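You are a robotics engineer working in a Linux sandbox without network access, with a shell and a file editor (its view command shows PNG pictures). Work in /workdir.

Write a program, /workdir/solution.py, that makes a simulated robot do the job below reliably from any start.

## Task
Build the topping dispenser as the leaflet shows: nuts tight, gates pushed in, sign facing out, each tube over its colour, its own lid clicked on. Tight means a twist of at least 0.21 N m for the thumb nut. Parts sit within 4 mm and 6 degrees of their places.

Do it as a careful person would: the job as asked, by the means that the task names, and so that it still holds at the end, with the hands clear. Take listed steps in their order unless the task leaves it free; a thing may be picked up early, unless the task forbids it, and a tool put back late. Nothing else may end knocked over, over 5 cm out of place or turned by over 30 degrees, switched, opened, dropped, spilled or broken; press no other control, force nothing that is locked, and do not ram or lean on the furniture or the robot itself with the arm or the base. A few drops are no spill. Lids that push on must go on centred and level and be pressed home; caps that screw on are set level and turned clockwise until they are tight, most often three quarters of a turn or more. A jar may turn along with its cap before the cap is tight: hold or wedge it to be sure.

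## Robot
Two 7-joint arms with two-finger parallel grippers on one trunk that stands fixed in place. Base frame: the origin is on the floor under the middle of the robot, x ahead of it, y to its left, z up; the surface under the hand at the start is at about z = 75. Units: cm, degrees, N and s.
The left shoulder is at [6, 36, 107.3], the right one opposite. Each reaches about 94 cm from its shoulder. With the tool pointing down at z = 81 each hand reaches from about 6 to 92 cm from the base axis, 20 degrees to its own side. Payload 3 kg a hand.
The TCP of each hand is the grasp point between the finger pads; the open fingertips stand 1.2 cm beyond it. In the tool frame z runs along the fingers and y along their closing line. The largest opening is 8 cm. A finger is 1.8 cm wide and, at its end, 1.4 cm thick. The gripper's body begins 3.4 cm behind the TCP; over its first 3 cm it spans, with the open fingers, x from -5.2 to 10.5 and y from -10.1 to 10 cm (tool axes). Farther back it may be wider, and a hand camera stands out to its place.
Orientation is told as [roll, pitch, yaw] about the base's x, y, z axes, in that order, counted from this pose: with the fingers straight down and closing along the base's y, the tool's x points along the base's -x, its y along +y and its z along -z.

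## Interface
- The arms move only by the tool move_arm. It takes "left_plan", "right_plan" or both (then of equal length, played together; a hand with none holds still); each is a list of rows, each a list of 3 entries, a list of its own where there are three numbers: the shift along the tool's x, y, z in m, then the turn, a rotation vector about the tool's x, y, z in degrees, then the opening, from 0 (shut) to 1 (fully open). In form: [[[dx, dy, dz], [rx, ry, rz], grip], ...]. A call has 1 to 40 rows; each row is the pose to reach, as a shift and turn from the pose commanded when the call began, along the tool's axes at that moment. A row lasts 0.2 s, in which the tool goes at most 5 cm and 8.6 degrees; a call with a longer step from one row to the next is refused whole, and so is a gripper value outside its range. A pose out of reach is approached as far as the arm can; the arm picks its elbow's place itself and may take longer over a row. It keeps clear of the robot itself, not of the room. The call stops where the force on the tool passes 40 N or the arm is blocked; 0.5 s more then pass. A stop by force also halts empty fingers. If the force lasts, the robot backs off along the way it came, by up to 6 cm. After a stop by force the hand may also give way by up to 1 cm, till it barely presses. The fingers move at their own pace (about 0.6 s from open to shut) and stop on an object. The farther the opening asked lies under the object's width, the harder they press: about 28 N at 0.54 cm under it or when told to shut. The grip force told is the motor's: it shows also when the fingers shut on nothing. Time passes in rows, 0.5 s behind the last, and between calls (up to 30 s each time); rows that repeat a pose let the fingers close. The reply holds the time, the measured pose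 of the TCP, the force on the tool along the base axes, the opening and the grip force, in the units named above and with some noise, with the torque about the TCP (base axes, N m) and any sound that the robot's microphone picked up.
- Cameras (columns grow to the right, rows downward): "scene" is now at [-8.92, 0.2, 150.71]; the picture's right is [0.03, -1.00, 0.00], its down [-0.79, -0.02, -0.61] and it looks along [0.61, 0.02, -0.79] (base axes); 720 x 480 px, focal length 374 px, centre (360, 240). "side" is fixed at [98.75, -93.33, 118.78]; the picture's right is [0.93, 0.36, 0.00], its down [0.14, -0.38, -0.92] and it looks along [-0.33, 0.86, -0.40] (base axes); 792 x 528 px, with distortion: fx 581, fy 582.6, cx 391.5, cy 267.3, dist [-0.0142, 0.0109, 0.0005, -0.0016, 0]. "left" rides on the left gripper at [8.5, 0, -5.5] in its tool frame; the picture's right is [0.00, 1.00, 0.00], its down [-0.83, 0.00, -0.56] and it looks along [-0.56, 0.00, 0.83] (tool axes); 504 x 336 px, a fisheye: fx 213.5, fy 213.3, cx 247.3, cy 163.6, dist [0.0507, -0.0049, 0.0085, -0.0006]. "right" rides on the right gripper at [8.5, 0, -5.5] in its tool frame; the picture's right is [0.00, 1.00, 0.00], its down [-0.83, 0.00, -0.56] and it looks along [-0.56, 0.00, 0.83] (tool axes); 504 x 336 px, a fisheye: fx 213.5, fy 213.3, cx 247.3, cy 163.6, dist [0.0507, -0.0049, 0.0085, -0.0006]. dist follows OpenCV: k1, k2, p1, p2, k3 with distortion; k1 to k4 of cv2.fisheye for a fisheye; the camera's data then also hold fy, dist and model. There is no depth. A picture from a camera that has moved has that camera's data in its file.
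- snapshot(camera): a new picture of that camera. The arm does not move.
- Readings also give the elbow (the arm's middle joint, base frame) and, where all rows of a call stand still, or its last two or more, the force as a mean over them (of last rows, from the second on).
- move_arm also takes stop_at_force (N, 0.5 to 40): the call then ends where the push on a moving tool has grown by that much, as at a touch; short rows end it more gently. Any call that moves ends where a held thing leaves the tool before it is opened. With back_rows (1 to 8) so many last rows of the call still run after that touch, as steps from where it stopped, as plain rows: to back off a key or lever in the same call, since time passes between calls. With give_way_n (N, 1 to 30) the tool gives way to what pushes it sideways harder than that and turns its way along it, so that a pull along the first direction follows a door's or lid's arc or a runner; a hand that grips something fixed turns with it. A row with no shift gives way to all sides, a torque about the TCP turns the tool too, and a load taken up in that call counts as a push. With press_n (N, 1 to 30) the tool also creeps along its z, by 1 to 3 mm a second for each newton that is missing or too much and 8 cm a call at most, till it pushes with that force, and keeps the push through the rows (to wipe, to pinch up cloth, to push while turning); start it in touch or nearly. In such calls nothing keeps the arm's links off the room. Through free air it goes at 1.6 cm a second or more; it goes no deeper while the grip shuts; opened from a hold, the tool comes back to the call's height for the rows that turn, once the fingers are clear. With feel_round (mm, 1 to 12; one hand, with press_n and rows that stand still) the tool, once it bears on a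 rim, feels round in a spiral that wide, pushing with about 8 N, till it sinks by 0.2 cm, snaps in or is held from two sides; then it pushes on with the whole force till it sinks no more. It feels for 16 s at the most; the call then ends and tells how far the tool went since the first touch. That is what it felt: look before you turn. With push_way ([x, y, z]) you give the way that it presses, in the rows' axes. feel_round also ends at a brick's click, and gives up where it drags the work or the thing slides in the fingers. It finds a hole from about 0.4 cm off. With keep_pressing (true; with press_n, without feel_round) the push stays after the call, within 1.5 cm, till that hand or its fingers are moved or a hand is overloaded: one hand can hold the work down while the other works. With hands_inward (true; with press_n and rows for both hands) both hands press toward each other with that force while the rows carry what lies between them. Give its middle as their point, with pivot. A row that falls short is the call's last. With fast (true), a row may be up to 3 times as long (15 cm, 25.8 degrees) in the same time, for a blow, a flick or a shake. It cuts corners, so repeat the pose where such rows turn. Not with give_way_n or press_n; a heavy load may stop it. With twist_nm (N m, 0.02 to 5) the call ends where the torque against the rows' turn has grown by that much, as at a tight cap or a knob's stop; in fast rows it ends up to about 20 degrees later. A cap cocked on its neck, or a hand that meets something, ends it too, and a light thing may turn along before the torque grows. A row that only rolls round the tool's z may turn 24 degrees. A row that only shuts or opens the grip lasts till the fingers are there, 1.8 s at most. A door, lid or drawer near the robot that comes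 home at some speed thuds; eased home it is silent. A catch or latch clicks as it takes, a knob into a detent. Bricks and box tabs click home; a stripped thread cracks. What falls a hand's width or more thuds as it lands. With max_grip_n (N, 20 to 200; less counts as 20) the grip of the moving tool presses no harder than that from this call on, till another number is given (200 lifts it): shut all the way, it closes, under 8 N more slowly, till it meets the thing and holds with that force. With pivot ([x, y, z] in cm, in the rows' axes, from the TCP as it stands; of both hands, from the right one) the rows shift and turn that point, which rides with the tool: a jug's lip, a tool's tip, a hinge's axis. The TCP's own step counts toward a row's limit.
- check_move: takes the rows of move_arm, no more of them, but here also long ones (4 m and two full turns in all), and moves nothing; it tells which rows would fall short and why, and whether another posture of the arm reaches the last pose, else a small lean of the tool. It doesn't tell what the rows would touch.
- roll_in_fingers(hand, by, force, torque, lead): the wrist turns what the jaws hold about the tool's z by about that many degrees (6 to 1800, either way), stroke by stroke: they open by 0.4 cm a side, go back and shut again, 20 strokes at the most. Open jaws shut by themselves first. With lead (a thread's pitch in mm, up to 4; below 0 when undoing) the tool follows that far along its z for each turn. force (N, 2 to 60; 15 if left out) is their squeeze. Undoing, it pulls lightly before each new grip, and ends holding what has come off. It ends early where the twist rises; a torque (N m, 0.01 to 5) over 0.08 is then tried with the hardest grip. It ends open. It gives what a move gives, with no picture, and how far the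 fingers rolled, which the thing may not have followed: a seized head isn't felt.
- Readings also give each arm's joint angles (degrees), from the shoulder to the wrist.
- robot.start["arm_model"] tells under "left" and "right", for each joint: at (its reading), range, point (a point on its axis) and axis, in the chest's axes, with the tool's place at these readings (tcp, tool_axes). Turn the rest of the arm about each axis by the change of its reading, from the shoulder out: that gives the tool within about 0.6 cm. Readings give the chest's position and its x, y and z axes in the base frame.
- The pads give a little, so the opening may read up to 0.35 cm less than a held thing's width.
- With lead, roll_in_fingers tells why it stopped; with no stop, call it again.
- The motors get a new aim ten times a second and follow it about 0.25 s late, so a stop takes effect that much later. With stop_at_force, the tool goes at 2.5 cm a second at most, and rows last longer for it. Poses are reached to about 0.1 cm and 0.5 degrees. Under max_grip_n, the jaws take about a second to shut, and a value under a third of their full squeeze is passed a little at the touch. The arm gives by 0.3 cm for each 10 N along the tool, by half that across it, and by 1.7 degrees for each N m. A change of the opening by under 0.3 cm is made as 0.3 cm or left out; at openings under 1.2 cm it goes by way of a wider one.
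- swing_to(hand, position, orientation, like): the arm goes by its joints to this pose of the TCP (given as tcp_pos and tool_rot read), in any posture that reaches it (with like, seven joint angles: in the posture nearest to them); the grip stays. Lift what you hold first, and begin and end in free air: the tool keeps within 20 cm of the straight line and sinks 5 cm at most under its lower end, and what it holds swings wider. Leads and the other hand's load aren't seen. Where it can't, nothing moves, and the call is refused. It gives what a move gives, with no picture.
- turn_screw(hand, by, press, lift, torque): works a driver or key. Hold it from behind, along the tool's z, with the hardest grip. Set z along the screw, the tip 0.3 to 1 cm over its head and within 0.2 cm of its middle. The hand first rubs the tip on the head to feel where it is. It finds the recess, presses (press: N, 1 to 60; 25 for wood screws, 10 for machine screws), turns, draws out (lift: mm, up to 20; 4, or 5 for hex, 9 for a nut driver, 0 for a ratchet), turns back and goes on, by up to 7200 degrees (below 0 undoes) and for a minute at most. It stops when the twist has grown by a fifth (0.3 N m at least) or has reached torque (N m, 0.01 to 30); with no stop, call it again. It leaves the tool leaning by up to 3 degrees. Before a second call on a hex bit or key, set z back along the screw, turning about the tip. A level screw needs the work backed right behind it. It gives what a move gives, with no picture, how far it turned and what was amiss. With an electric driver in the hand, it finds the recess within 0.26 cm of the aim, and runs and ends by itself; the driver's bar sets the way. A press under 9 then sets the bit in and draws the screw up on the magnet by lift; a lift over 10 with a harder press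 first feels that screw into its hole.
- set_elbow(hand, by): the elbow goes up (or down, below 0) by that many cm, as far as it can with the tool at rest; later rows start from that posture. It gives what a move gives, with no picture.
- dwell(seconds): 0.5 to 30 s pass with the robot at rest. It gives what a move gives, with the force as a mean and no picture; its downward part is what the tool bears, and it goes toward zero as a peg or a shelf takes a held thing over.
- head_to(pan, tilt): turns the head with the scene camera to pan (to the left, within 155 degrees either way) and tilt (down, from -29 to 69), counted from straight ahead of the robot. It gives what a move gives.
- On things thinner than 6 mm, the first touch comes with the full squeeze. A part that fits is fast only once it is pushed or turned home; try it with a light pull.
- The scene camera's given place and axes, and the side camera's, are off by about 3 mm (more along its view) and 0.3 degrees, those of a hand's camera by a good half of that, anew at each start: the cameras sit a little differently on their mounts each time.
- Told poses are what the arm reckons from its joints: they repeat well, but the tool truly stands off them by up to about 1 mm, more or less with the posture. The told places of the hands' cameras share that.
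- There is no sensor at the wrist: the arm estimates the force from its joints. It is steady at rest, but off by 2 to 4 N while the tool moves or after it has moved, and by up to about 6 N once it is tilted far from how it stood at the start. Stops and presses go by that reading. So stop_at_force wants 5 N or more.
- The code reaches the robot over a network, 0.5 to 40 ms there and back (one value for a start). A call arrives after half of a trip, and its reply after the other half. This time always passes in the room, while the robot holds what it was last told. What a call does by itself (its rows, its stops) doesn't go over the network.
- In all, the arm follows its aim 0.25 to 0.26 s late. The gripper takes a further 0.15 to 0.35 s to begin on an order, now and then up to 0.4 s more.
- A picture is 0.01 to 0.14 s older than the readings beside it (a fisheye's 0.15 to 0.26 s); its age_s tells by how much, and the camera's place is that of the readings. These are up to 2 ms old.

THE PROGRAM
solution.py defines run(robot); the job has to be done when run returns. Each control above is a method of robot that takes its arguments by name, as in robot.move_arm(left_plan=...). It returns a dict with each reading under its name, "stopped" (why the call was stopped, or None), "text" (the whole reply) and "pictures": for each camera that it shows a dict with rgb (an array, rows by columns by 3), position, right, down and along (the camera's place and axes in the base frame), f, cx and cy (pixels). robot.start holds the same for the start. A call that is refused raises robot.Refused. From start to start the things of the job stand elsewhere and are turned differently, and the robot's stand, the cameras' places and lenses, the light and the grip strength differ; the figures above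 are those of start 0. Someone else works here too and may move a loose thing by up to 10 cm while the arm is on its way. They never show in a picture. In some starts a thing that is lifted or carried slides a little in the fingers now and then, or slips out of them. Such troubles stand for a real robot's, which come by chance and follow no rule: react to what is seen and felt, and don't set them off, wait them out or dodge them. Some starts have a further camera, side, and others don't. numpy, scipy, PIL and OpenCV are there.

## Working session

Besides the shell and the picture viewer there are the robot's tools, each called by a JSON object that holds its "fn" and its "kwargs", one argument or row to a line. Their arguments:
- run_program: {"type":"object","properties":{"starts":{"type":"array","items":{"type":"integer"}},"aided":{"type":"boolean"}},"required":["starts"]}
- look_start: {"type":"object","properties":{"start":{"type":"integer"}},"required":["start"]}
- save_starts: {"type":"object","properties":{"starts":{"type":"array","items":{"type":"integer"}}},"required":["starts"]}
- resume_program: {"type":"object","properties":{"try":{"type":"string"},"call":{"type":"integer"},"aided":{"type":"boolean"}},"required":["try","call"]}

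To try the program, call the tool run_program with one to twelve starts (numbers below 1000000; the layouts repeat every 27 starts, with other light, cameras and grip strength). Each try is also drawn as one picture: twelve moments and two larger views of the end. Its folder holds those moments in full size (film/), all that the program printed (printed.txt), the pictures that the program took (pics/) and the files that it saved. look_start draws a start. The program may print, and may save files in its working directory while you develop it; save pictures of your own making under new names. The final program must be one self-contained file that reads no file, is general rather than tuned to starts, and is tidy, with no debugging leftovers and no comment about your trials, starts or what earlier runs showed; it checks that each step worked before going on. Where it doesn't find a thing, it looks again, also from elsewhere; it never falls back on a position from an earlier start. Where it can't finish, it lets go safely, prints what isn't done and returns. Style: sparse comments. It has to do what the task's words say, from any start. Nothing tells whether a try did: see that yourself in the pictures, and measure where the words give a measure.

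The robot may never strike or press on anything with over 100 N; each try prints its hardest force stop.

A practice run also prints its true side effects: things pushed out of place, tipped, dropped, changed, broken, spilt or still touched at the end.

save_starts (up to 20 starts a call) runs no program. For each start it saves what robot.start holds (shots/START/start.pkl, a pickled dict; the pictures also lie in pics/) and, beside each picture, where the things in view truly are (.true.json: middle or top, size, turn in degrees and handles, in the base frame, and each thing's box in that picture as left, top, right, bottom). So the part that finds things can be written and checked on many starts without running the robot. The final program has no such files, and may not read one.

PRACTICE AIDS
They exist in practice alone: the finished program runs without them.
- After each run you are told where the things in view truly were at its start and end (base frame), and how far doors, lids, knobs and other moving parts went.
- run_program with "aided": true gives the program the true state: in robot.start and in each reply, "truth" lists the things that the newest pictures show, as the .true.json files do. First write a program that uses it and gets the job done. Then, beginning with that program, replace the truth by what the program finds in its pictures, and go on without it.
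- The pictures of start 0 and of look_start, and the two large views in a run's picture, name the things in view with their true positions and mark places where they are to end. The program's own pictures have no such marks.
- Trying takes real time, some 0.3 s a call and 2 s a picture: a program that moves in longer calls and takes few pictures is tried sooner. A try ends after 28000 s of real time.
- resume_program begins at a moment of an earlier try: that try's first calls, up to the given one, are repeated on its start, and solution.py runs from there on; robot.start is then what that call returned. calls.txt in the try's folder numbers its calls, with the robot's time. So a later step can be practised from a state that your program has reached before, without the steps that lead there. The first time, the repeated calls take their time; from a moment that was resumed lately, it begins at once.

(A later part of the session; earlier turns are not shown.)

```bash
cd /workdir && head -c 29000 src/60_plan.py
```

```text
# ---------------------------------------------------------------- planning

PITCHES = [0] + [side * angle for angle in (10, 15, 20, 30, 38, 41, 45, 52, 60, 75, 90, 105, 120, 130, 150) for side in SIDES]
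FIXTURES = (LEAFLET, EASEL_FOOT, RACK)
FURNITURE = (*FIXTURES, HOLDER, SIGN)
IN_CLIPS = shift(0, CLIP_Y, BASE_TOP)
SIGN_SPAN, SIGN_LEAN, SIGN_SPLAY = 14.15, 26.5, 6
BRACES = ((PITCH, ROW_Y, 13.9, 0), (14.3, -4.6, BASE_TOP, 0.3), (POST_X, ROW_Y, 12.4, 1.5))  # x, y, z and a cost
BRACE_GAP = 1.5
MOST_INWARD = 60
POST_GRIP_Z, POST_WIDTH, POST_LIFT = 8.9, 1.8, 0.4


@dataclass
class Seat:
    """Where a part belongs on its parent, how deep it goes in along which of its axes, and how much of that is stiff."""
    parent: Thing
    offset: np.ndarray
    depth: float
    stiff: float = 0.0
    axis: tuple = (0, 0, -1)
    gripping: bool = False
    hands: list = None

    def pose(self, short=0.0):
        return self.parent.pose @ self.offset @ shift(*-short * np.array(self.axis))

    def hover(self, hand, height=6):
        return raised(self.pose(self.depth + 1.5) @ inverse(hand.hold), height)

    def has_hold_of(self, thing):
        short = (self.pose() - thing.pose)[:3, 3] @ self.way
        distance, angle = apart(self.pose(short), thing.pose)
        return self.gripping and -1 < short < self.depth and distance < 0.8 and angle < 15

    @property
    def way(self):
        return self.pose()[:3, :3] @ self.axis


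@dataclass
class Grasp:
    """A way to bring a part to a goal: take is the tool in the part's frame, hold the part in the tool's."""
    cost: float
    hand: Hand
    grip: Grip
    take: np.ndarray
    hold: np.ndarray
    goal: np.ndarray


@dataclass
class Stroke:
    """A level move of the shut fingertips that pushes a part from behind, or drags it by pressing on its top."""
    cost: float
    hand: Hand
    tool: np.ndarray
    way: np.ndarray
    pressing: bool


@lru_cache(maxsize=8192)
def tool_on_part(grip, yaw, pitch):
    return turn(*grip.slant) @ pointing_down(grip.centre, yaw, pitch)


def tips_at(point, yaw, pitch):
    return pointing_down(point, yaw, pitch) @ shift(0.9 * np.sign(pitch), 0, -FINGERTIP)


class Site:
    """A pose in which a part is taken or put, with the best tool pose there for each way of holding it."""

    def __init__(self, rig, thing, pose, most_lean=60, ignored=(), foreseen=(), makeshift=False):
        self.rig, self.part, self.most_lean = rig, Thing(thing.kind, pose), most_lean
        self.things = [rig.bench.wall, *rig.bench.others(thing, *rig.bench.riders(thing), *ignored), *foreseen]
        self.hands, self.run_up, self.exact = rig.hands, [np.zeros(3)], False
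        self.grips = makeshift_grips(self.part) if makeshift else thing.kind.grips
        if pose is thing.pose and any(other.kind in SMALL and thing.bears(other) for other in self.things):
            self.grips = ()
        self.turns = pose @ np.array(thing.kind.symmetries[:1 if makeshift else None])
        self.stance = lru_cache(maxsize=None)(self.stance)

    def strain(self, hand, tool, spare=0.4):
        if lean_of(tool) > self.most_lean + 3 or hand not in self.hands:
            return np.inf
        joints, slack = hand.posture(tool)[:2]
        if joints[0] > MOST_INWARD or slack < spare or (slack := min(slack, hand.slack(raised(tool, 12)))) < spare:
            return np.inf
        failures = [angle for distance, angle in (apart(pose, tool) for pose in hand.failures) if distance < 3]
        if len(failures) > 2:
            return np.inf
        return ((lean_of(tool) / 20) ** 2 + 1.5 / (slack + 0.5) + abs(joints[6]) / 400
                + max(-hand.side * tool[1, 3], 0) / 20 + sum(1 + 5 * ramp(angle, 90, 0) for angle in failures))

    def crowding(self, hand, tool, gap):
        own = hand.balls(tool, gap)
        if over_table(own) < 0.1 or (not hand.load and self.rig.rooms(own, [self.part])[0] < 0.1):
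            return np.inf
        if self.rig.rooms(np.vstack([own[::9], own[-ARM_BALLS:]]), self.things).min() < 0.35:
            return np.inf
        own = np.vstack([own + (*offset, 0) for offset in self.run_up])
        rooms = self.rig.rooms(own, self.things)
        other = self.rig.other(hand)
        if rooms.min() < 0.35 or self.rig.arms_apart({hand: raised(tool, 20), other: other.rest}) < 2:
            return np.inf
        if not self.rig.free_above(own, [thing for thing in self.things if thing.centre[2] > tool[2, 3]], 0.2):
            return np.inf
        above = np.vstack([coarse(own) + (0, 0, height, 0) for height in range(0, 26, 3)])
        approach = self.rig.rooms(above, self.rig.bench.every(LEAFLET)).min()
        return np.inf if approach < -0.2 else (np.maximum(2 - rooms, 0) ** 2).sum() + (3 - approach) ** 2 / 2

    def effort(self, hand, tool):
        """What it costs to have the shut fingers in a pose."""
        strain = self.strain(hand, tool, 0.05)
        return strain + self.crowding(hand, tool, 0) if strain < np.inf else strain

    def stance(self, hand, grip, yaw, pitch):
        best = np.inf, None
        if not grip.pitches[0] <= pitch <= grip.pitches[1] or (grip.rough and self.exact):
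            return best
        tools = self.turns @ tool_on_part(grip, yaw, pitch)
        tools = tools[tools[:, 2, 2] < -np.cos(np.radians(self.most_lean + 3))]
        for strain, k in sorted((self.strain(hand, tool, 0.05 if grip.rough else 0.4), k) for k, tool in enumerate(tools)):
            if strain >= best[0]:
                break
            cost = strain + self.crowding(hand, tools[k], grip.width + grip.play)
            if cost < best[0]:
                best = cost, tools[k]
        return best

    def open_to(self, hand):
        return any(self.stance(hand, grip, yaw, pitch)[1] is not None
                   for pitch in PITCHES for grip in self.grips for yaw in grip.yaws)

    def open(self):
        return any(map(self.open_to, self.hands))

    def takers(self):
        return list(filter(self.open_to, self.hands))


def post_of(stand, side):
    return apply(stand, (side * POST_X, ROW_Y, POST_GRIP_Z))


def post_travel(start, goal):
    return sum(np.linalg.norm(post_of(goal, side) - post_of(start, side)) for side in SIDES)


def swivelled(pose, pivot, angle):
    return shift(*pivot) @ turn(z=angle) @ shift(*-pivot) @ pose


def heel_of(stand, side):
    """The point about which the stand turns while its other end is lifted."""
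    return apply(stand, (side * 16.8, 0, POST_GRIP_Z))


def towed(stand, side, goal):
    """The stand's poses as a post is drawn straight till that end is where it is in the goal."""
    way, poses = np.zeros(3), [stand]
    for _ in range(3):
        way += heel_of(goal, side) - heel_of(poses[-1], side)
        poses, count = [stand], int(np.linalg.norm(way)) + 1
        for _ in range(count):
            post = post_of(poses[-1], side)
            lever = post - heel_of(poses[-1], -side)
            spin = np.cross(lever, way / count)[2] / (lever @ lever)
            poses.append(shift(*way / count) @ swivelled(poses[-1], post, np.degrees(spin)))
    return poses


def swung(stand, side, goal):
    """The stand's poses as a post is led round the far end till the stand is turned like the goal."""
    angle = wrapped(yaw_of(goal) - yaw_of(stand))
    return [swivelled(stand, heel_of(stand, -side), part) for part in np.linspace(0, angle, int(abs(angle) / 2) + 2)]


@dataclass
class Draw:
    """One move of the stand by the post on one side."""
    course: callable
    side: int
    start: np.ndarray
    goal: np.ndarray

    @cached_property
    def poses(self):
        return self.course(self.start, self.side, self.goal)


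def passed_by(draws):
    return [pose for draw in draws for pose in draw.poses]


class Planner:
    """Chooses grasps, stopovers and the stand's place. It moves nothing."""

    def __init__(self, rig):
        self.rig, self.bench = rig, rig.bench
        self.dispenser, self.holder_home, self.sign_tries = Thing(BUILT, self.bench.the(STAND).pose), None, []

    def site(self, thing, pose=None, most_lean=60, **company):
        return Site(self.rig, thing, thing.pose if pose is None else pose, most_lean, **company)

    def imagined(self, things):
        """A planner for a bench with other things on it."""
        rig = copy.copy(self.rig)
        rig.bench = copy.copy(self.bench)
        rig.bench.things = things
        return Planner(rig)

    def finished(self, stand, outline=BUILT):
        return self.imagined([*self.bench.every(*FURNITURE), Thing(STAND, stand), Thing(outline, stand)])

    def shut_in(self, thing, outline):
        """Whether a loose part can be got at now, but not once the dispenser has grown to this outline."""
        later = self.finished(self.dispenser.pose, STAND if thing.kind is CUP else outline)
        return not later.site(thing, None, 50).open() and self.site(thing, ignored=self.bench.loose).open()

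    def target(self, thing, seat):
        site = self.site(thing, seat.pose(), 20)
        site.exact = True
        if seat.gripping:
            seat.hands = site.hands = seat.hands or self.pushers(thing, seat)
            site.run_up = np.outer(spread(-seat.depth - 1, 0, 2.1), seat.way)
        return site

    def pushers(self, thing, seat):
        """The hands that can push a part into its seat while the other one holds the stand."""
        grip, hands = thing.kind.grips[0], []
        for hand in self.rig.hands:
            tool = max((seat.pose() @ pointing_down(grip.centre, yaw) for yaw in grip.yaws), key=hand.slack)
            if any(True for _ in self.braces(self.rig.other(hand), seat, inverse(tool) @ seat.pose(), 1.3)):
                hands.append(hand)
        return hands or self.rig.hands

    def grasp(self, source, target):
        best = None
        for pitch, grip, hand in itertools.product(PITCHES, source.grips, self.rig.hands):
            least_lean = 0 if any(grip.slant) else abs(abs(pitch) - tilt_of(target.part.pose))
            for yaw in grip.yaws:
                bound = (best.cost if best else 1000) - grip.cost
                if least_lean <= target.most_lean + 3 and (least_lean / 20) ** 2 < bound:
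                    first, take = source.stance(hand, grip, yaw, pitch)
                    second, put = target.stance(hand, grip, yaw, pitch) if first < bound else (np.inf, None)
                    if first + second < bound:
                        best = Grasp(first + second + grip.cost, hand, grip, inverse(source.part.pose) @ take,
                                     inverse(put) @ target.part.pose, target.part.pose)
        return best

    def can_carry(self, thing, grasp):
        start, end, other = thing.pose @ grasp.take, grasp.goal @ inverse(grasp.hold), self.rig.other(grasp.hand)
        return self.rig.stops(grasp.hand, raised(start, 2), raised(end, 6), thing, grasp.hold, {other: other.rest})

    def resting_places(self, thing, rest, near, reserved=(), teams=()):
        """Free poses on the table that a hand of each team reaches."""
        kind = self.bench.whole(thing)
        things = [self.bench.wall, *self.bench.others(thing, *self.bench.riders(thing)), *reserved]
        for point in self.bench.free_spots(thing, near, reserved, 3 if tilt_of(rest) < 1 else 6):
            if all(any(hand.slack(pointing_down(point + 4 * UP)) > 0.5 for hand in team) for team in teams):
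                for yaw in range(0, max(kind.period, 1) if tilt_of(rest) < 1 else 360, 30):
                    pose = shift(*point) @ turn(z=yaw) @ rest
                    skin = apply(pose, thinned(kind.shape.skin, 150))
                    if on_table(self.bench.table, skin, 4) and self.rig.rooms(balls(skin, 0.01), things).min() > 1.5:
                        yield pose

    def righting(self, thing, pose):
        """The first of the moves that set a tipped part upright where it lies."""
        site = self.site(thing, pose)
        for goal in thing.kind.less_tipped(pose):
            last = tilt_of(thing.kind.settled(goal)) < 20
            grasp = self.grasp(site, self.site(thing, goal, ignored=self.bench.loose if last else ()))
            if grasp and (last or self.righting(thing, thing.kind.settled(goal))):
                return grasp
        return None

    def stopover(self, thing, target=None, reserved=(), makeshift=False):
        """A move to a place on the table from which the target is in reach, or where the part can be righted."""
        source, kind = self.site(thing, makeshift=makeshift), thing.kind
        teams = [site.takers() for site in (source, target) if site]
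        near = [thing.centre, target.part.centre if target else (55, thing.centre[1], TABLE_Z)]
        if tilt_of(thing.pose) > 20:
            near += [(55, thing.centre[1] / 2, TABLE_Z)]
        foreseen = [] if target else [self.dispenser]
        tilt = tilt_of(thing.pose)
        rests = [turn(*tilt_axis(pose) * tilt_of(pose)) for pose in kind.less_tipped(thing.pose)]
        rests += [way for way in kind.tipped if abs(tilt_of(way) - tilt) <= 20]
        for rest in [kind.resting(rest) for rest in rests if tilt - tilt_of(rest) < (75 if makeshift else 105)]:
            options = []
            for count, pose in zip(range(500), self.resting_places(thing, rest, near, reserved, teams)):
                site = self.site(thing, pose, foreseen=foreseen)
                first = second = self.grasp(source, site)
                if first and tilt_of(kind.settled(pose)) > 40:
                    second = self.righting(thing, kind.settled(pose))
                elif first and target and tilt_of(thing.pose) < 20:
                    second = self.grasp(site, target)
                if second:
                    options.append((first.cost + second.cost + 0.1 * len(options), first))
                if len(options) >= max(6 - count // 15, 1):
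                    break
            if options:
                return min(options, key=lambda option: option[0])[1]
        return None if makeshift else self.stopover(thing, target, reserved, True)

    def vacancy(self, thing, reserved):
        """A place for a large part, and the fewest small ones that have to leave it."""
        loose, source, options = self.bench.loose, self.site(thing), []
        bare = self.imagined(self.bench.others(*loose))
        for pose in bare.resting_places(thing, np.eye(4), [thing.centre], reserved, [source.takers()]):
            place = Thing(thing.kind, pose)
            options.append((place, [other for other in loose if place.distance(other.surface(40)).min() < 2]))
        for place, tenants in sorted(options, key=lambda option: len(option[1])):
            if self.grasp(source, self.site(thing, place.pose, ignored=tenants, foreseen=[self.dispenser])):
                return place, tenants
        raise Trouble(f"there is no place to put the {thing.kind.name} aside")

    def parking(self, hand):
        """A free place on the table for a hand's load as it is held."""
        thing = hand.load
        rests = [np.eye(4), *map(thing.kind.resting, thing.kind.tipped)]
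        for rest in sorted(rests, key=lambda rest: lean_of(rest @ inverse(hand.hold))):
            for pose in itertools.islice(self.resting_places(thing, rest, [thing.centre], teams=[[hand]]), 400):
                for symmetry in thing.kind.symmetries:
                    site, tool = self.site(thing, pose @ symmetry), pose @ symmetry @ inverse(hand.hold)
                    if site.strain(hand, tool) < np.inf and site.crowding(hand, raised(tool, 0.3), hand.gap + 1) < 5:
                        return pose @ symmetry
        raise Trouble(f"there is no place to put the {thing.kind.name} down")

    def crowders(self, thing):
        """The fewest neighbours that have to go before a thing can be taken, small ones if they will do."""
        for kinds, makeshift in itertools.product((SMALL, (*SMALL, TRAY, BRIDGE, HOLDER)), (False, True)):
            near = sorted((other for other in self.bench.every(*kinds) if other is not thing and not other.parent),
                          key=lambda other: thing.distance(other.surface(60)).min())
            if self.site(thing, ignored=near, makeshift=makeshift).open():
                for group in (group for count in range(4) for group in itertools.combinations(near[:5], count)):
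                    if self.site(thing, ignored=group, makeshift=makeshift).open():
                        return group
        return ()

    def ways_out(self, thing):
        """Straight slides that bring a part to where it can be taken, the shortest first."""
        skin, things, ways = thing.surface(150) + 0.1 * UP, self.site(thing).things, []
        least = np.minimum(self.rig.rooms(balls(skin, 0.01), things), 0) - 0.4
        edges = [yaw_of(other.pose) for other in things if other.kind not in SMALL and other.distance(skin).min() < 2]
        for yaw in [*range(0, 360, 20), *(edge + k * 90 for edge in edges for k in range(4))]:
            for way in np.outer(range(1, 31), turn(z=yaw)[:3, 0]):
                if (self.rig.rooms(balls(skin + way, 0.01), things) < least).any():
                    break
                if (round(np.linalg.norm(way)) % 4 == 0 and on_table(self.bench.table, skin + way, 4)
                        and self.site(thing, shift(*way) @ thing.pose, 45).open()):
                    ways.append(way)
                    break
        return sorted(ways, key=np.linalg.norm)

    def stroke(self, thing):
        """The best stroke that brings a part on toward a place where it can be taken, or None."""
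        skin, strokes = thing.surface(), []
        top = skin[skin[:, 2] > skin[:, 2].max() - 0.1]

        @lru_cache(maxsize=None)
        def starts(*point):
            tools = [tips_at(point, yaw, pitch) for yaw in range(0, 360, 15) for pitch in PITCHES if abs(pitch) < 55]
            site = self.site(thing)
            options = [(site.effort(hand, tool), hand, tool) for hand, tool in itertools.product(self.rig.hands, tools)]
            return sorted((option for option in options if option[0] < np.inf), key=lambda option: option[0])

        def along(way, point, extra):
            sites = {share: self.site(thing, shift(*share * way) @ thing.pose) for share in (1, 0.67, 0.33)}
            for cost, hand, tool in starts(*point):
                for share, site in sites.items():
                    cost += cost < np.inf and site.effort(hand, shift(*share * way) @ tool) / 3
                if cost < np.inf:
                    yield Stroke(cost + extra, hand, tool, way, point[2] > top[:, 2].max())

        for count, whole in enumerate(self.ways_out(thing)):
            ahead, length = unit(whole), np.linalg.norm(whole)
            rear = thing.centre - (((thing.centre - skin) @ ahead).max() + 1.9) * ahead
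            points = [((*rear[:2], skin[:, 2].min() + 0.5), 0)]
            points += [(top[cdist([thing.centre + step * ahead], top).argmin()] + 0.3 * UP, 3 + step) for step in (0, 1.6)]
            for point, extra in points:
                strokes += itertools.islice(along(ahead * min(length, 8), point, extra + length / 2), 4)
            if strokes and count >= 3:
                break
        return min(strokes, key=lambda stroke: stroke.cost, default=None)

    def braces(self, hand, seat, hold, least_room):
        """Poses in which a hand's fingertips bear on the dispenser, clear of the other hand as it fills a seat."""
        rig, stand = self.rig, self.bench.the(STAND).pose
        start, end = [seat.pose(short) @ inverse(hold) for short in (seat.depth + 1.5, -0.5)]
        push = [raised(start, 6), start, *between(start, end, 3.6, 5), raised(end, 4)]
        pusher = np.vstack([coarse(rig.other(hand).balls(tool, 5)) for tool in push])
        middle, things, options = apply(inverse(stand), end[:3, 3])[0], [self.bench.wall, *self.bench.things], []
        for (x, y, z, cost), side, yaw, pitch in itertools.product(BRACES, SIDES, range(0, 360, 30), range(-60, 61, 15)):
            tool = stand @ tips_at((side * x, y, z), yaw, pitch)
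            if min(hand.slack(tool), hand.slack(raised(tool, 8))) > 1 and abs(side * x - middle) > 3:
                own = np.vstack([coarse(hand.balls(raised(tool, height), BRACE_GAP)) for height in (0, 3)])
                if (room := min(clearance(own, pusher), 4)) > least_room:
                    lever = 3 * (abs(side * x - middle) > 16)
                    options.append((cost + lever + 6 / room + (pitch / 45) ** 2 + 1 / hand.slack(tool), tool))
        for _, tool in sorted(options, key=lambda option: option[0]):
            own = hand.balls(raised(tool, 0.4), BRACE_GAP)
            if min(over_table(own), *rig.rooms(own, things)) > 0.9 and rig.free_above(own, things, 0.6):
                yield tool

    def sign_team(self, stand, wider=0.0):
        """The tools in the sign's frame as the backs of two open fingers press on its ends, clear of the bridge."""
        ends = {hand: hand.side * np.sign(stand[1, 0]) for hand in self.rig.hands}
        return {hand: pointing_down((end * (SIGN_SPAN + wider), -1.25, 2.75), 90 - end * SIGN_SPLAY, -SIGN_LEAN)
                for hand, end in ends.items()}

    def stand_slack(self, stand):
        """The least reach that the arms have to spare in the steps, with the stand in this pose."""
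        slack = min(hand.slack(raised(stand @ IN_CLIPS @ offset, height))
                    for hand, offset in self.sign_team(stand).items() for height in (0, 8))
        for x, z in itertools.product((-POST_X, 0, POST_X), (4, 30)):
            if slack > 0:
                tool = pointing_down(apply(stand, (x, 0, z)))
                slack = min(slack, max(hand.slack(tool) for hand in self.rig.hands) - 2)
        return slack

    def in_reach(self, stand, room):
        """Whether the hands have reach and room to spare for building on a stand in this pose."""
        if self.stand_slack(stand) < room + 0.3:
            return False
        tools = {hand: stand @ IN_CLIPS @ offset for hand, offset in self.sign_team(stand).items()}
        own = np.vstack([hand.balls(tool, FULLY_OPEN) for hand, tool in tools.items()])
        things = [self.bench.wall, *self.bench.every(LEAFLET, RACK)]
        turning = np.vstack([circle(*post_of(stand, side) + 7 * UP, 10.8, 2)[:, :3] for side in SIDES])
        return (self.rig.rooms(np.vstack([own, balls(turning, 0.1)]), things).min() > room
                and self.rig.arms_apart(tools) > 1 + room)

    def post_grip(self, draw):
        """A hand and its path that lead a post through a draw, closing along the drag, which is most along the stand."""
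        posts = np.array([post_of(pose, draw.side) for pose in draw.poses])
        drags = [way + 3 * (way @ pose[:3, 0]) * pose[:3, 0] for way, pose in zip(np.gradient(posts, axis=0), draw.poses)]
        headings = [np.degrees(np.arctan2(y, x)) for x, y, _ in drags]
        things = [self.bench.wall, *self.bench.every(*FURNITURE, TUBE)]
        for pitch, hand, yaw in itertools.product((0, -15, 15, -30, 30), self.rig.hands, (-90, 90)):
            path = [pointing_down(post, heading + yaw, pitch) for post, heading in zip(posts, headings)]
            checked = path[::3] + [path[-1], raised(path[0], 8), raised(path[-1], 8)]
            if (all(hand.slack(tool) > 0.8 for tool in checked)
                    and all(self.rig.rooms(hand.balls(tool, 4), things).min() > 0.8 for tool in checked)):
                return hand, path
        return None, None

    def in_the_way(self, poses, margin=1.5):
        things = self.bench.others(self.bench.the(STAND))
        skins = [thing.surface(int(12 * thing.kind.shape.radius)) for thing in things]
        points, base = np.vstack(skins), STAND.shape.solids[0]
        room = np.min([base.distance(apply(inverse(pose), points) * (1, 1, 0)) for pose in poses[::-3]], axis=0)
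        owners = np.repeat(np.arange(len(things)), list(map(len, skins)))
        before = base.distance(apply(inverse(poses[0]), points) * (1, 1, 0))
        return list({things[k].parent or things[k]: k for k in owners[room < np.minimum(margin, before - 0.2)]})

    def passable(self, poses, kinds=FURNITURE):
        return not any(thing.kind in kinds for thing in self.in_the_way(poses))

    def stand_ways(self, first, goals):
        """Ways that begin with the given draws and go on to a goal, with the parts in their way, the easiest first."""
        start = first[-1].poses[-1] if first else self.bench.the(STAND).pose
        queue = sorted((post_travel(start, goal), k, side, None) for k, goal in enumerate(goals) for side in SIDES)
        while queue:
            length, k, side, way = heapq.heappop(queue)
            if way:
                yield way
                continue
            tow = Draw(towed, side, start, goals[k])
            draws = [*first, tow, Draw(swung, -side, tow.poses[-1], goals[k])]
            if self.passable(passed_by(draws), FIXTURES):
                blocking = self.in_the_way(passed_by(draws))
                cost = length + sum(45 if thing.kind is HOLDER else 5 + 2 * thing.kind.shape.radius for thing in blocking)
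                heapq.heappush(queue, (cost, k, side, (draws, blocking)))

    def openings(self, stand, goals):
        """Draws that may bring the stand out of a tight spot, beginning with none."""
        def possible(course, start, ends):
            draws = [Draw(course, side, start, end) for end in ends for side in SIDES]
            return [draw for draw in draws if self.passable(draw.poses) and self.post_grip(draw)[0]]

        def swings(start):
            return possible(swung, start, [start @ turn(z=way * angle) for angle in (25, 50, 80) for way in SIDES])

        yield []
        tows = possible(towed, stand, [shift(*12 * turn(z=yaw)[:3, 0]) @ stand for yaw in range(90, 271, 45)])
        ways = [[draw] for draw in tows + swings(stand)] + [[tow, swing] for tow in tows for swing in swings(tow.poses[-1])]
        yield from sorted(ways, key=lambda way: 40 * len(way) + min(post_travel(way[-1].poses[-1], goal) for goal in goals))

    def suits_holder(self, stand, room):
        """Whether a dispenser in this pose lets the sign be taken and its holder be put back."""
        later, holder = self.finished(stand), self.bench.the(HOLDER)
        home = Thing(HOLDER, holder.pose if self.holder_home is None else self.holder_home)
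        return (Thing(STAND, stand).distance(home.surface(100)).min() > 0.3 and later.site(holder, home.pose).open()
                and later.holder_move(room))

    def stand_move(self):
        """Draws that bring the stand within reach, and the parts to clear away before."""
        stand = self.bench.the(STAND).pose
        poses = [shift(x, y, stand[2, 3]) @ turn(z=side * 90 + yaw) for x in np.arange(45, 77, 1.5)
                 for y in range(-24, 25, 2) for side in SIDES for yaw in range(-30, 31, 10)]
        for room in (1.5, 0.9):
            goals, unfit = [pose for pose in poses if self.in_reach(pose, room) and self.passable([stand, pose])], set()
            for first in self.openings(stand, goals) if goals else ():
                for draws, blocking in self.stand_ways(first, goals):
                    if id(draws[-1].goal) not in unfit and all(self.post_grip(draw)[0] for draw in draws):
                        if self.suits_holder(draws[-1].goal, min(room, 1.2)):
                            return draws, blocking
                        unfit.add(id(draws[-1].goal))
        raise Trouble("there is no place for the stand")

    def sign_in_reach(self, pose, room):
        """Whether both hands can take the sign in this pose."""
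        stand, sign = self.bench.the(STAND).pose, self.bench.the(SIGN)
        things = [self.bench.wall, *self.bench.others(sign, self.bench.the(HOLDER))]
        tools = {hand: pose @ offset for hand, offset in self.sign_team(stand, 1).items()}
        return (all(hand.slack(raised(tool, height)) > room for hand, tool in tools.items() for height in (0, 6))
                and all(self.rig.rooms(hand.balls(tool, FULLY_OPEN), things).min() > room for hand, tool in tools.items())
                and self.rig.arms_apart(tools) > 1.2 + room
                and all(self.rig.free_above(hand.balls(tool, FULLY_OPEN), things, 0.7 * room) for hand, tool in tools.items()))

    def over_sign(self, pose):
        return {hand: raised(pose @ offset, 4) for hand, offset in self.sign_team(self.bench.the(STAND).pose, 1).items()}

    def sign_way(self, start):
        """Whether the hands have free ways to the sign in this pose, and on with it to its clips."""
        rig, stand = self.rig, self.bench.the(STAND).pose
        return (sum(apart(start, pose)[0] < 6 for pose in self.sign_tries) < 2
                and rig.route(self.sign_team(stand), raised(start, 2), raised(stand @ IN_CLIPS, 3), self.bench.the(SIGN))
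                and rig.file_in(self.over_sign(start)))

    def holder_move(self, *rooms):
        """A move of the ho
```

```bash
cd /workdir && tail -c +29001 src/60_plan.py; cat src/90_run.py
```

```text
lder that brings the sign within reach of both hands, with as much room as can be."""
        holder, stand = self.bench.the(HOLDER), self.bench.the(STAND).pose
        source, sign = self.site(holder), inverse(holder.pose) @ self.bench.the(SIGN).pose
        skin, dead_ends = thinned(self.bench.whole(holder).shape.skin, 150), []
        turns = [turn(z=90 * np.sign(stand[1, 0]) + yaw) for yaw in sorted(range(-40, 41, 8), key=abs)]
        points = [point for point in self.bench.free_spots(holder, [holder.centre], (), 1.5)
                  if all(np.linalg.norm(point - hand.shoulder) < 95 for hand in self.rig.hands)]
        for room, point, rotation in itertools.product(rooms if source.open() else (), points, turns):
            pose = shift(*point) @ rotation
            if (all(np.linalg.norm(point - end) > 2 * room for end in dead_ends) and self.sign_in_reach(pose @ sign, room)
                    and self.rig.rooms(balls(apply(pose, skin), 0.01), source.things).min() > 1
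                    and (grasp := self.grasp(source, self.site(holder, pose)))):
                if self.sign_way(pose @ sign) and self.can_carry(holder, grasp):
                    return grasp
                dead_ends.append(point)
        return None


# ---------------------------------------------------------------- the leaflet's steps

ATTEMPTS = 10
SIGN_TRIES = sorted(np.linspace(-0.52, 0.52, 9), key=abs)
OUTLINES = {TRAY: HALF_BUILT, BRIDGE: HALF_BUILT, TUBE: BUILT}


class Builder(Worker):
    def __init__(self, robot):
        super().__init__(robot)
        self.fitted = {}

    def survey(self):
        tour = self.tour()
        for hand, views in tour.items():
            align_with_fingertips(views)
            hand.mount = inverse(views[0].tool) @ views[0].pose
            hand.grey = np.median([view.grey for view in views], axis=0)
            for view in views:
                view.grey = hand.grey
        views = sum(tour.values(), [])
        bench = Bench(views)
        bench.things += bench.search(LARGE + SMALL, views, bench.things)
        self.bench = self.rig.bench = bench
        for kind in (Counter(LARGE + SMALL) - Counter(thing.kind for thing in bench.things)).elements():
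            missing = Thing(kind, bench.table.pose)
            self.find_again(missing)
            bench.things.append(missing)
        holder = bench.the(HOLDER)
        bench.things.append(Thing(SIGN, holder.pose @ IN_HOLDER, parent=holder))
        for hand, own in tour.items():
            own += self.look_round(hand, bench.the(STAND).centre + (0, 10 * hand.side, 0))
        views = sum(tour.values(), [])
        for thing in bench.every(*LARGE, *SMALL):
            self.refit(thing, views)
        calibrate(list(tour.values()), bench.things)
        for hand, own in tour.items():
            log("mount", difference(np.eye(4), inverse(hand.mount) @ inverse(own[0].tool) @ own[0].pose), len(own))  #DEV
            hand.mount = inverse(own[0].tool) @ own[0].pose
        tubes = sorted(bench.every(TUBE), key=lambda tube: pinkness(tube, views, bench.things))
        for tube, flavour in zip(tubes, ("green", "brown", "pink")):
            tube.flavour = flavour
        self.planner = Planner(self.rig)

    def draw_post(self, draw):
        """Slides the stand by a post, lifting that end a little so that it doesn't dig in. Tells whether it did."""
        rig, stand = self.rig, self.bench.the(STAND)
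        for _ in range(3):
            draw = replace(draw, start=stand.pose)
            if np.linalg.norm(post_of(draw.poses[-1], draw.side) - post_of(stand.pose, draw.side)) < 0.7:
                return True
            hand, path = self.planner.post_grip(draw)
            if not hand or self.planner.in_the_way(draw.poses, 0.5):
                break
            rig.make_ready(hand)
            rig.travel(hand, raised(path[0], 9), FULLY_OPEN)
            if self.confirm(stand, hand):
                rig.set_jaws(hand, 4)
                if rig.move(hand, path[0], 0.5, stop_at_force=8) and apart(hand.pose, path[0])[0] > 0.5:
                    raise Trouble("the fingers met something beside the post")
                rig.set_jaws(hand, 0)
                log("  draw", draw.course.__name__, hand.name, P(stand.pose), P(draw.poses[-1]), hand.gap)  #DEV
                if abs(hand.gap - POST_WIDTH) < 0.5:
                    lifted = [raised(tool, POST_LIFT) for tool in path[:1] * 2 + path]
                    rig.play({hand: lifted + path[-1:] * 2}, max_grip_n=FIRM)
                    self.bench.relocate(stand, draw.poses[np.argmin([apart(tool, hand.pose)[0] for tool in path])])
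                rig.set_jaws(hand, 4)
                rig.move(hand, raised(hand.pose, 6), 1)
                self.measure_stand(hand)
                return post_travel(stand.pose, draw.poses[-1]) < 8
        return False

    def keep_within_reach(self, outline, reserved):
        for thing in self.bench.loose:
            if self.planner.shut_in(thing, outline):
                self.clear_away(thing, reserved)

    def place_stand(self):
        """Brings the stand to where both hands will reach its front, clearing its way first."""
        stand, planner = self.bench.the(STAND), self.planner
        for _ in range(5):
            if planner.in_reach(stand.pose, 0.5) and planner.suits_holder(stand.pose, 0.7):
                break
            draws, blocking = planner.stand_move()
            planner.dispenser.pose = draws[-1].goal
            log(" stand", P(stand.pose), [(d.course.__name__, d.side, P(d.poses[-1])) for d in draws], [thing.kind.name for thing in blocking])  #DEV
            reserved = [Thing(STAND, pose) for pose in passed_by(draws)[::-3]]
            for thing in sorted(blocking, key=lambda each: each.kind not in LARGE):
                if thing in planner.in_the_way(passed_by(draws)):
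                    self.clear_away(thing, reserved)
            self.keep_within_reach(HALF_BUILT, reserved)
            for draw in draws:
                if not self.draw_post(draw):
                    break
        else:
            raise Trouble("the stand doesn't come within reach")
        planner.dispenser.pose = stand.pose

    def read_sign(self, sign, holder):
        """Measures where the sign stands and which way it faces."""
        views = self.look_round(self.nearer_hand(sign.centre), sign.centre)
        if not self.refit(holder, views):
            self.find_again(holder)
        blockers = self.bench.blockers(sign)
        labels = [colourfulness(holder.pose @ turn(z=yaw) @ IN_HOLDER, views, blockers) for yaw in (0, 180)]
        log("  labels", labels)  #DEV
        if labels[1] > labels[0]:
            self.bench.relocate(holder, holder.pose @ turn(z=180))
            if self.planner.holder_home is not None:
                self.planner.holder_home = self.planner.holder_home @ turn(z=180)
        self.refit(sign, views)

    def clamp_sign(self, sign, stand):
        """Takes the sign between both hands, as one hand round it would not fit under the bridge."""
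        rig, wide, above = self.rig, self.planner.sign_team(stand.pose, 1), self.planner.over_sign(sign.pose)
        self.planner.sign_tries.append(sign.pose)
        for hand in rig.hands:
            rig.park(hand)
        for hand in rig.file_in(above) or rig.hands:
            rig.travel(hand, above[hand], FULLY_OPEN)
        if not self.refit(sign, [rig.look(hand) for hand in rig.hands], FIXED, FAINT):
            raise Trouble("the sign isn't where it was")
        if rig.carry(wide, between(raised(sign.pose, 4), sign.pose, 0.4, 5), stop_at_force=8):
            raise Trouble("the fingers met something beside the sign")
        slack = self.squeeze(wide, sign)
        for wider in (0.5, 0.2, 0, -0.1, -0.2):
            team = self.planner.sign_team(stand.pose, wider)
            rig.carry(team, [sign.pose] * 3)
            log("  squeeze", wider, self.squeeze(team, sign) - slack, [hand.gap for hand in team])  #DEV
            if wider <= 0 and self.squeeze(team, sign) - slack > 6:
                return team
        rig.carry(wide, [sign.pose] * 2)
        raise Trouble("the sign isn't between the fingers")

    def squeeze(self, team, sign):
        return np.mean([np.sign(offset[0, 3]) * hand.reading("contact_force") @ sign.pose[:3, 0]
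                        for hand, offset in team.items()])

    def lead_sign(self, team, sign, seat, ends, **options):
        """Moves the sign till its two ends stand off their places as given. Tells how far it stops above that."""
        _, askew, aslant = np.degrees((ends[1] - ends[-1]) / SIGN_LENGTH)
        goal = sign.pose = seat.pose() @ shift(*(ends[1] + ends[-1]) / 2) @ turn(y=-aslant, z=askew)
        changes = {hand: difference(hand.pose, goal @ offset) for hand, offset in team.items()}
        self.rig.play({hand: [nudged(hand.pose, change * k / 8) for k in range(1, 9)] for hand, change in changes.items()},
                      **options)
        return max(hand.pose[2, 3] - (goal @ offset)[2, 3] for hand, offset in team.items())

    def walk_in(self, team, sign, seat, first):
        """Lets the sign into its slot end by end, trying each at several places across the mouth."""
        ends = {side: np.array([-0.3 * first, 0, seat.depth + 0.4]) for side in (first, -first)}
        lead = partial(self.lead_sign, team, sign, seat, ends)
        for end in ends.values():
            for across in SIGN_TRIES:
                end[1] = across
                lead()
                end[2] = seat.depth - 0.6
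                short = lead(stop_at_force=7)
                log("  sign", first, across, short, self.squeeze(team, sign), [hand.reading("contact_force") for hand in team])  #DEV
                if short < 0.3:
                    break
                end[2] = seat.depth + 0.4
                lead()
            else:
                return False
            ends[1][0] = ends[-1][0] = 0.07 * first
        ends[1][::2] = ends[-1][::2] = 0, 0.12
        return lead(stop_at_force=9) < 0.5

    def lower_sign(self, team, sign, seat):
        """Carries the sign to a slot and lets it in. Tells whether it is seen there."""
        rig = self.rig
        path = rig.route(team, raised(sign.pose, 2), seat.pose(3), sign)
        if path is None:
            return False
        rig.carry(team, between(sign.pose, raised(sign.pose, 2), 0.4, 5) + path)
        sign.parent = None
        for first in (1, -1, 1):
            held = sign.pose = seat.pose(seat.depth + 0.7)
            rig.carry(team, [held] * 4)
            views = [rig.look(hand) for hand in team]
            self.refit(seat.parent, views, least=SURE)
            self.refit(sign, views, CLAMPED, SEEN, own_axes=True)
            if (self.walk_in({hand: inverse(sign.pose) @ held @ team[hand] for hand in team}, sign, seat, first)
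                    and self.sticking_out(sign, seat, [rig.look(hand) for hand in team]) < 0.7):
                sign.parent = seat.parent
                return True
        return False

    def fit_sign(self):
        rig, planner = self.rig, self.planner
        sign, holder, stand = map(self.bench.the, (SIGN, HOLDER, STAND))
        self.measure_stand(*rig.hands)
        self.read_sign(sign, holder)
        if not (planner.sign_in_reach(sign.pose, 0.4) and planner.sign_way(sign.pose)):
            self.relay(holder, lambda: planner.holder_move(1.5, 0.9, 0.4))
            self.read_sign(sign, holder)
        team = self.clamp_sign(sign, stand)
        for seat in (Seat(stand, IN_CLIPS, 1.2), Seat(holder, IN_HOLDER, 1.0)):
            if self.lower_sign(team, sign, seat):
                break
        wide = planner.sign_team(stand.pose, 1)
        for _ in range(2):
            rig.carry(wide, [sign.pose] * 2)
        rig.carry(wide, between(sign.pose, sign.pose @ shift(0, -0.5, 5), 0.7, 5))
        sign.pose = seat.pose()
        if sign.parent is not stand or not any(self.in_place(sign, hand) for hand in team):
            raise Trouble("the sign isn't in its clips")

    def return_holder(self):
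        if self.planner.holder_home is not None:
            grasp = self.fetch(self.bench.the(HOLDER), partial(self.planner.site, pose=self.planner.holder_home))
            self.put_down(grasp.hand, grasp.goal)

    def fit(self, kind, place, parent, offset, depth, finish=None, **options):
        parent = self.bench.the(STAND) if parent is STAND else self.fitted[parent]
        seat, thing = Seat(parent, shift(*offset), depth, **options), self.fitted.get((kind, place))
        if thing and not self.in_place(thing, self.nearer_hand(thing.centre), seat.stiff):
            del self.fitted[kind, place]
            thing.parent = None
            self.find_again(thing)
        if (kind, place) not in self.fitted:
            if kind in OUTLINES:
                self.keep_within_reach(OUTLINES[kind], [])
            spare = [each for each in self.bench.every(kind) if not each.parent and each.flavour in (None, FLAVOURS[place + 1])]
            strays = list(filter(self.bench.the(STAND).bears, self.bench.loose))
            for stray in strays:
                if stray not in spare:
                    self.clear_away(stray, [])
            self.rig.heard = ""
            self.fitted[kind, place] = self.install([each for each in spare if each in strays] or spare, seat)
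        if finish:
            finish(self.fitted[kind, place])

    def steps(self):
        def step(kind, *arguments, **options):
            return kind.name, partial(self.fit, kind, *arguments, **options)

        yield "finding the parts", self.survey
        yield "stand", self.place_stand
        yield step(TRAY, 0, STAND, (0, ROW_Y, BASE_TOP), 0.4)
        for k in COLUMNS:
            yield step(CUP, k, (TRAY, 0), (k * PITCH, 0, TRAY_FLOOR), 0.5)
        yield step(BRIDGE, 0, STAND, (0, ROW_Y, POST_TOP), 2.3)
        for k in SIDES:
            yield step(NUT, k, (BRIDGE, 0), (k * POST_X, 0, 1.2), 1.12, self.tighten, stiff=1.1)
        for k in COLUMNS:
            yield step(VALVE, k, (BRIDGE, 0), (k * PITCH, 0, -1), 2.2)
        for k in COLUMNS:
            yield step(GATE, k, (VALVE, k), (0, -0.65, 2.76), 5.03, axis=(0, 1, 0), gripping=True)
        for k in COLUMNS:
            yield step(TUBE, k, (VALVE, k), (0, 0, 4.04), 1.46)
        for k, lid in zip(COLUMNS, LIDS):
            yield step(lid, 0, (TUBE, k), (0, 0, 8.4), 0.8, self.click, stiff=0.15)
        yield "sign", self.fit_sign
        yield "putting the sign's holder back", self.return_holder

    def persist(self, step):
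        self.blanks.clear()
        for hand in self.rig.hands:
            hand.failures.clear()
        for attempt in range(ATTEMPTS):
            try:
                if attempt and self.planner:
                    self.recover()
                return step()
            except Exception:
                log("TROUBLE", sys.exc_info()[1] if sys.exc_info()[0] is Trouble else traceback.format_exc())  #DEV
                if attempt == ATTEMPTS - 1:
                    raise

    def withdraw(self):
        for hand, action in itertools.product(self.rig.hands, (self.set_aside, self.lower_load, self.rig.park)):
            with contextlib.suppress(Trouble):
                action(hand)

    def build(self):
        steps = list(self.steps())
        for number, (name, step) in enumerate(steps):
            if skip(self, name): continue  #DEV
            try:
                self.persist(step)
            except Exception as trouble:
                print(f"Stopped, because {trouble}. Not done: {', '.join(name for name, _ in steps[number:])}.")
                break
        if self.bench:
            self.withdraw()


def run(robot):
    Builder(robot).build()
```

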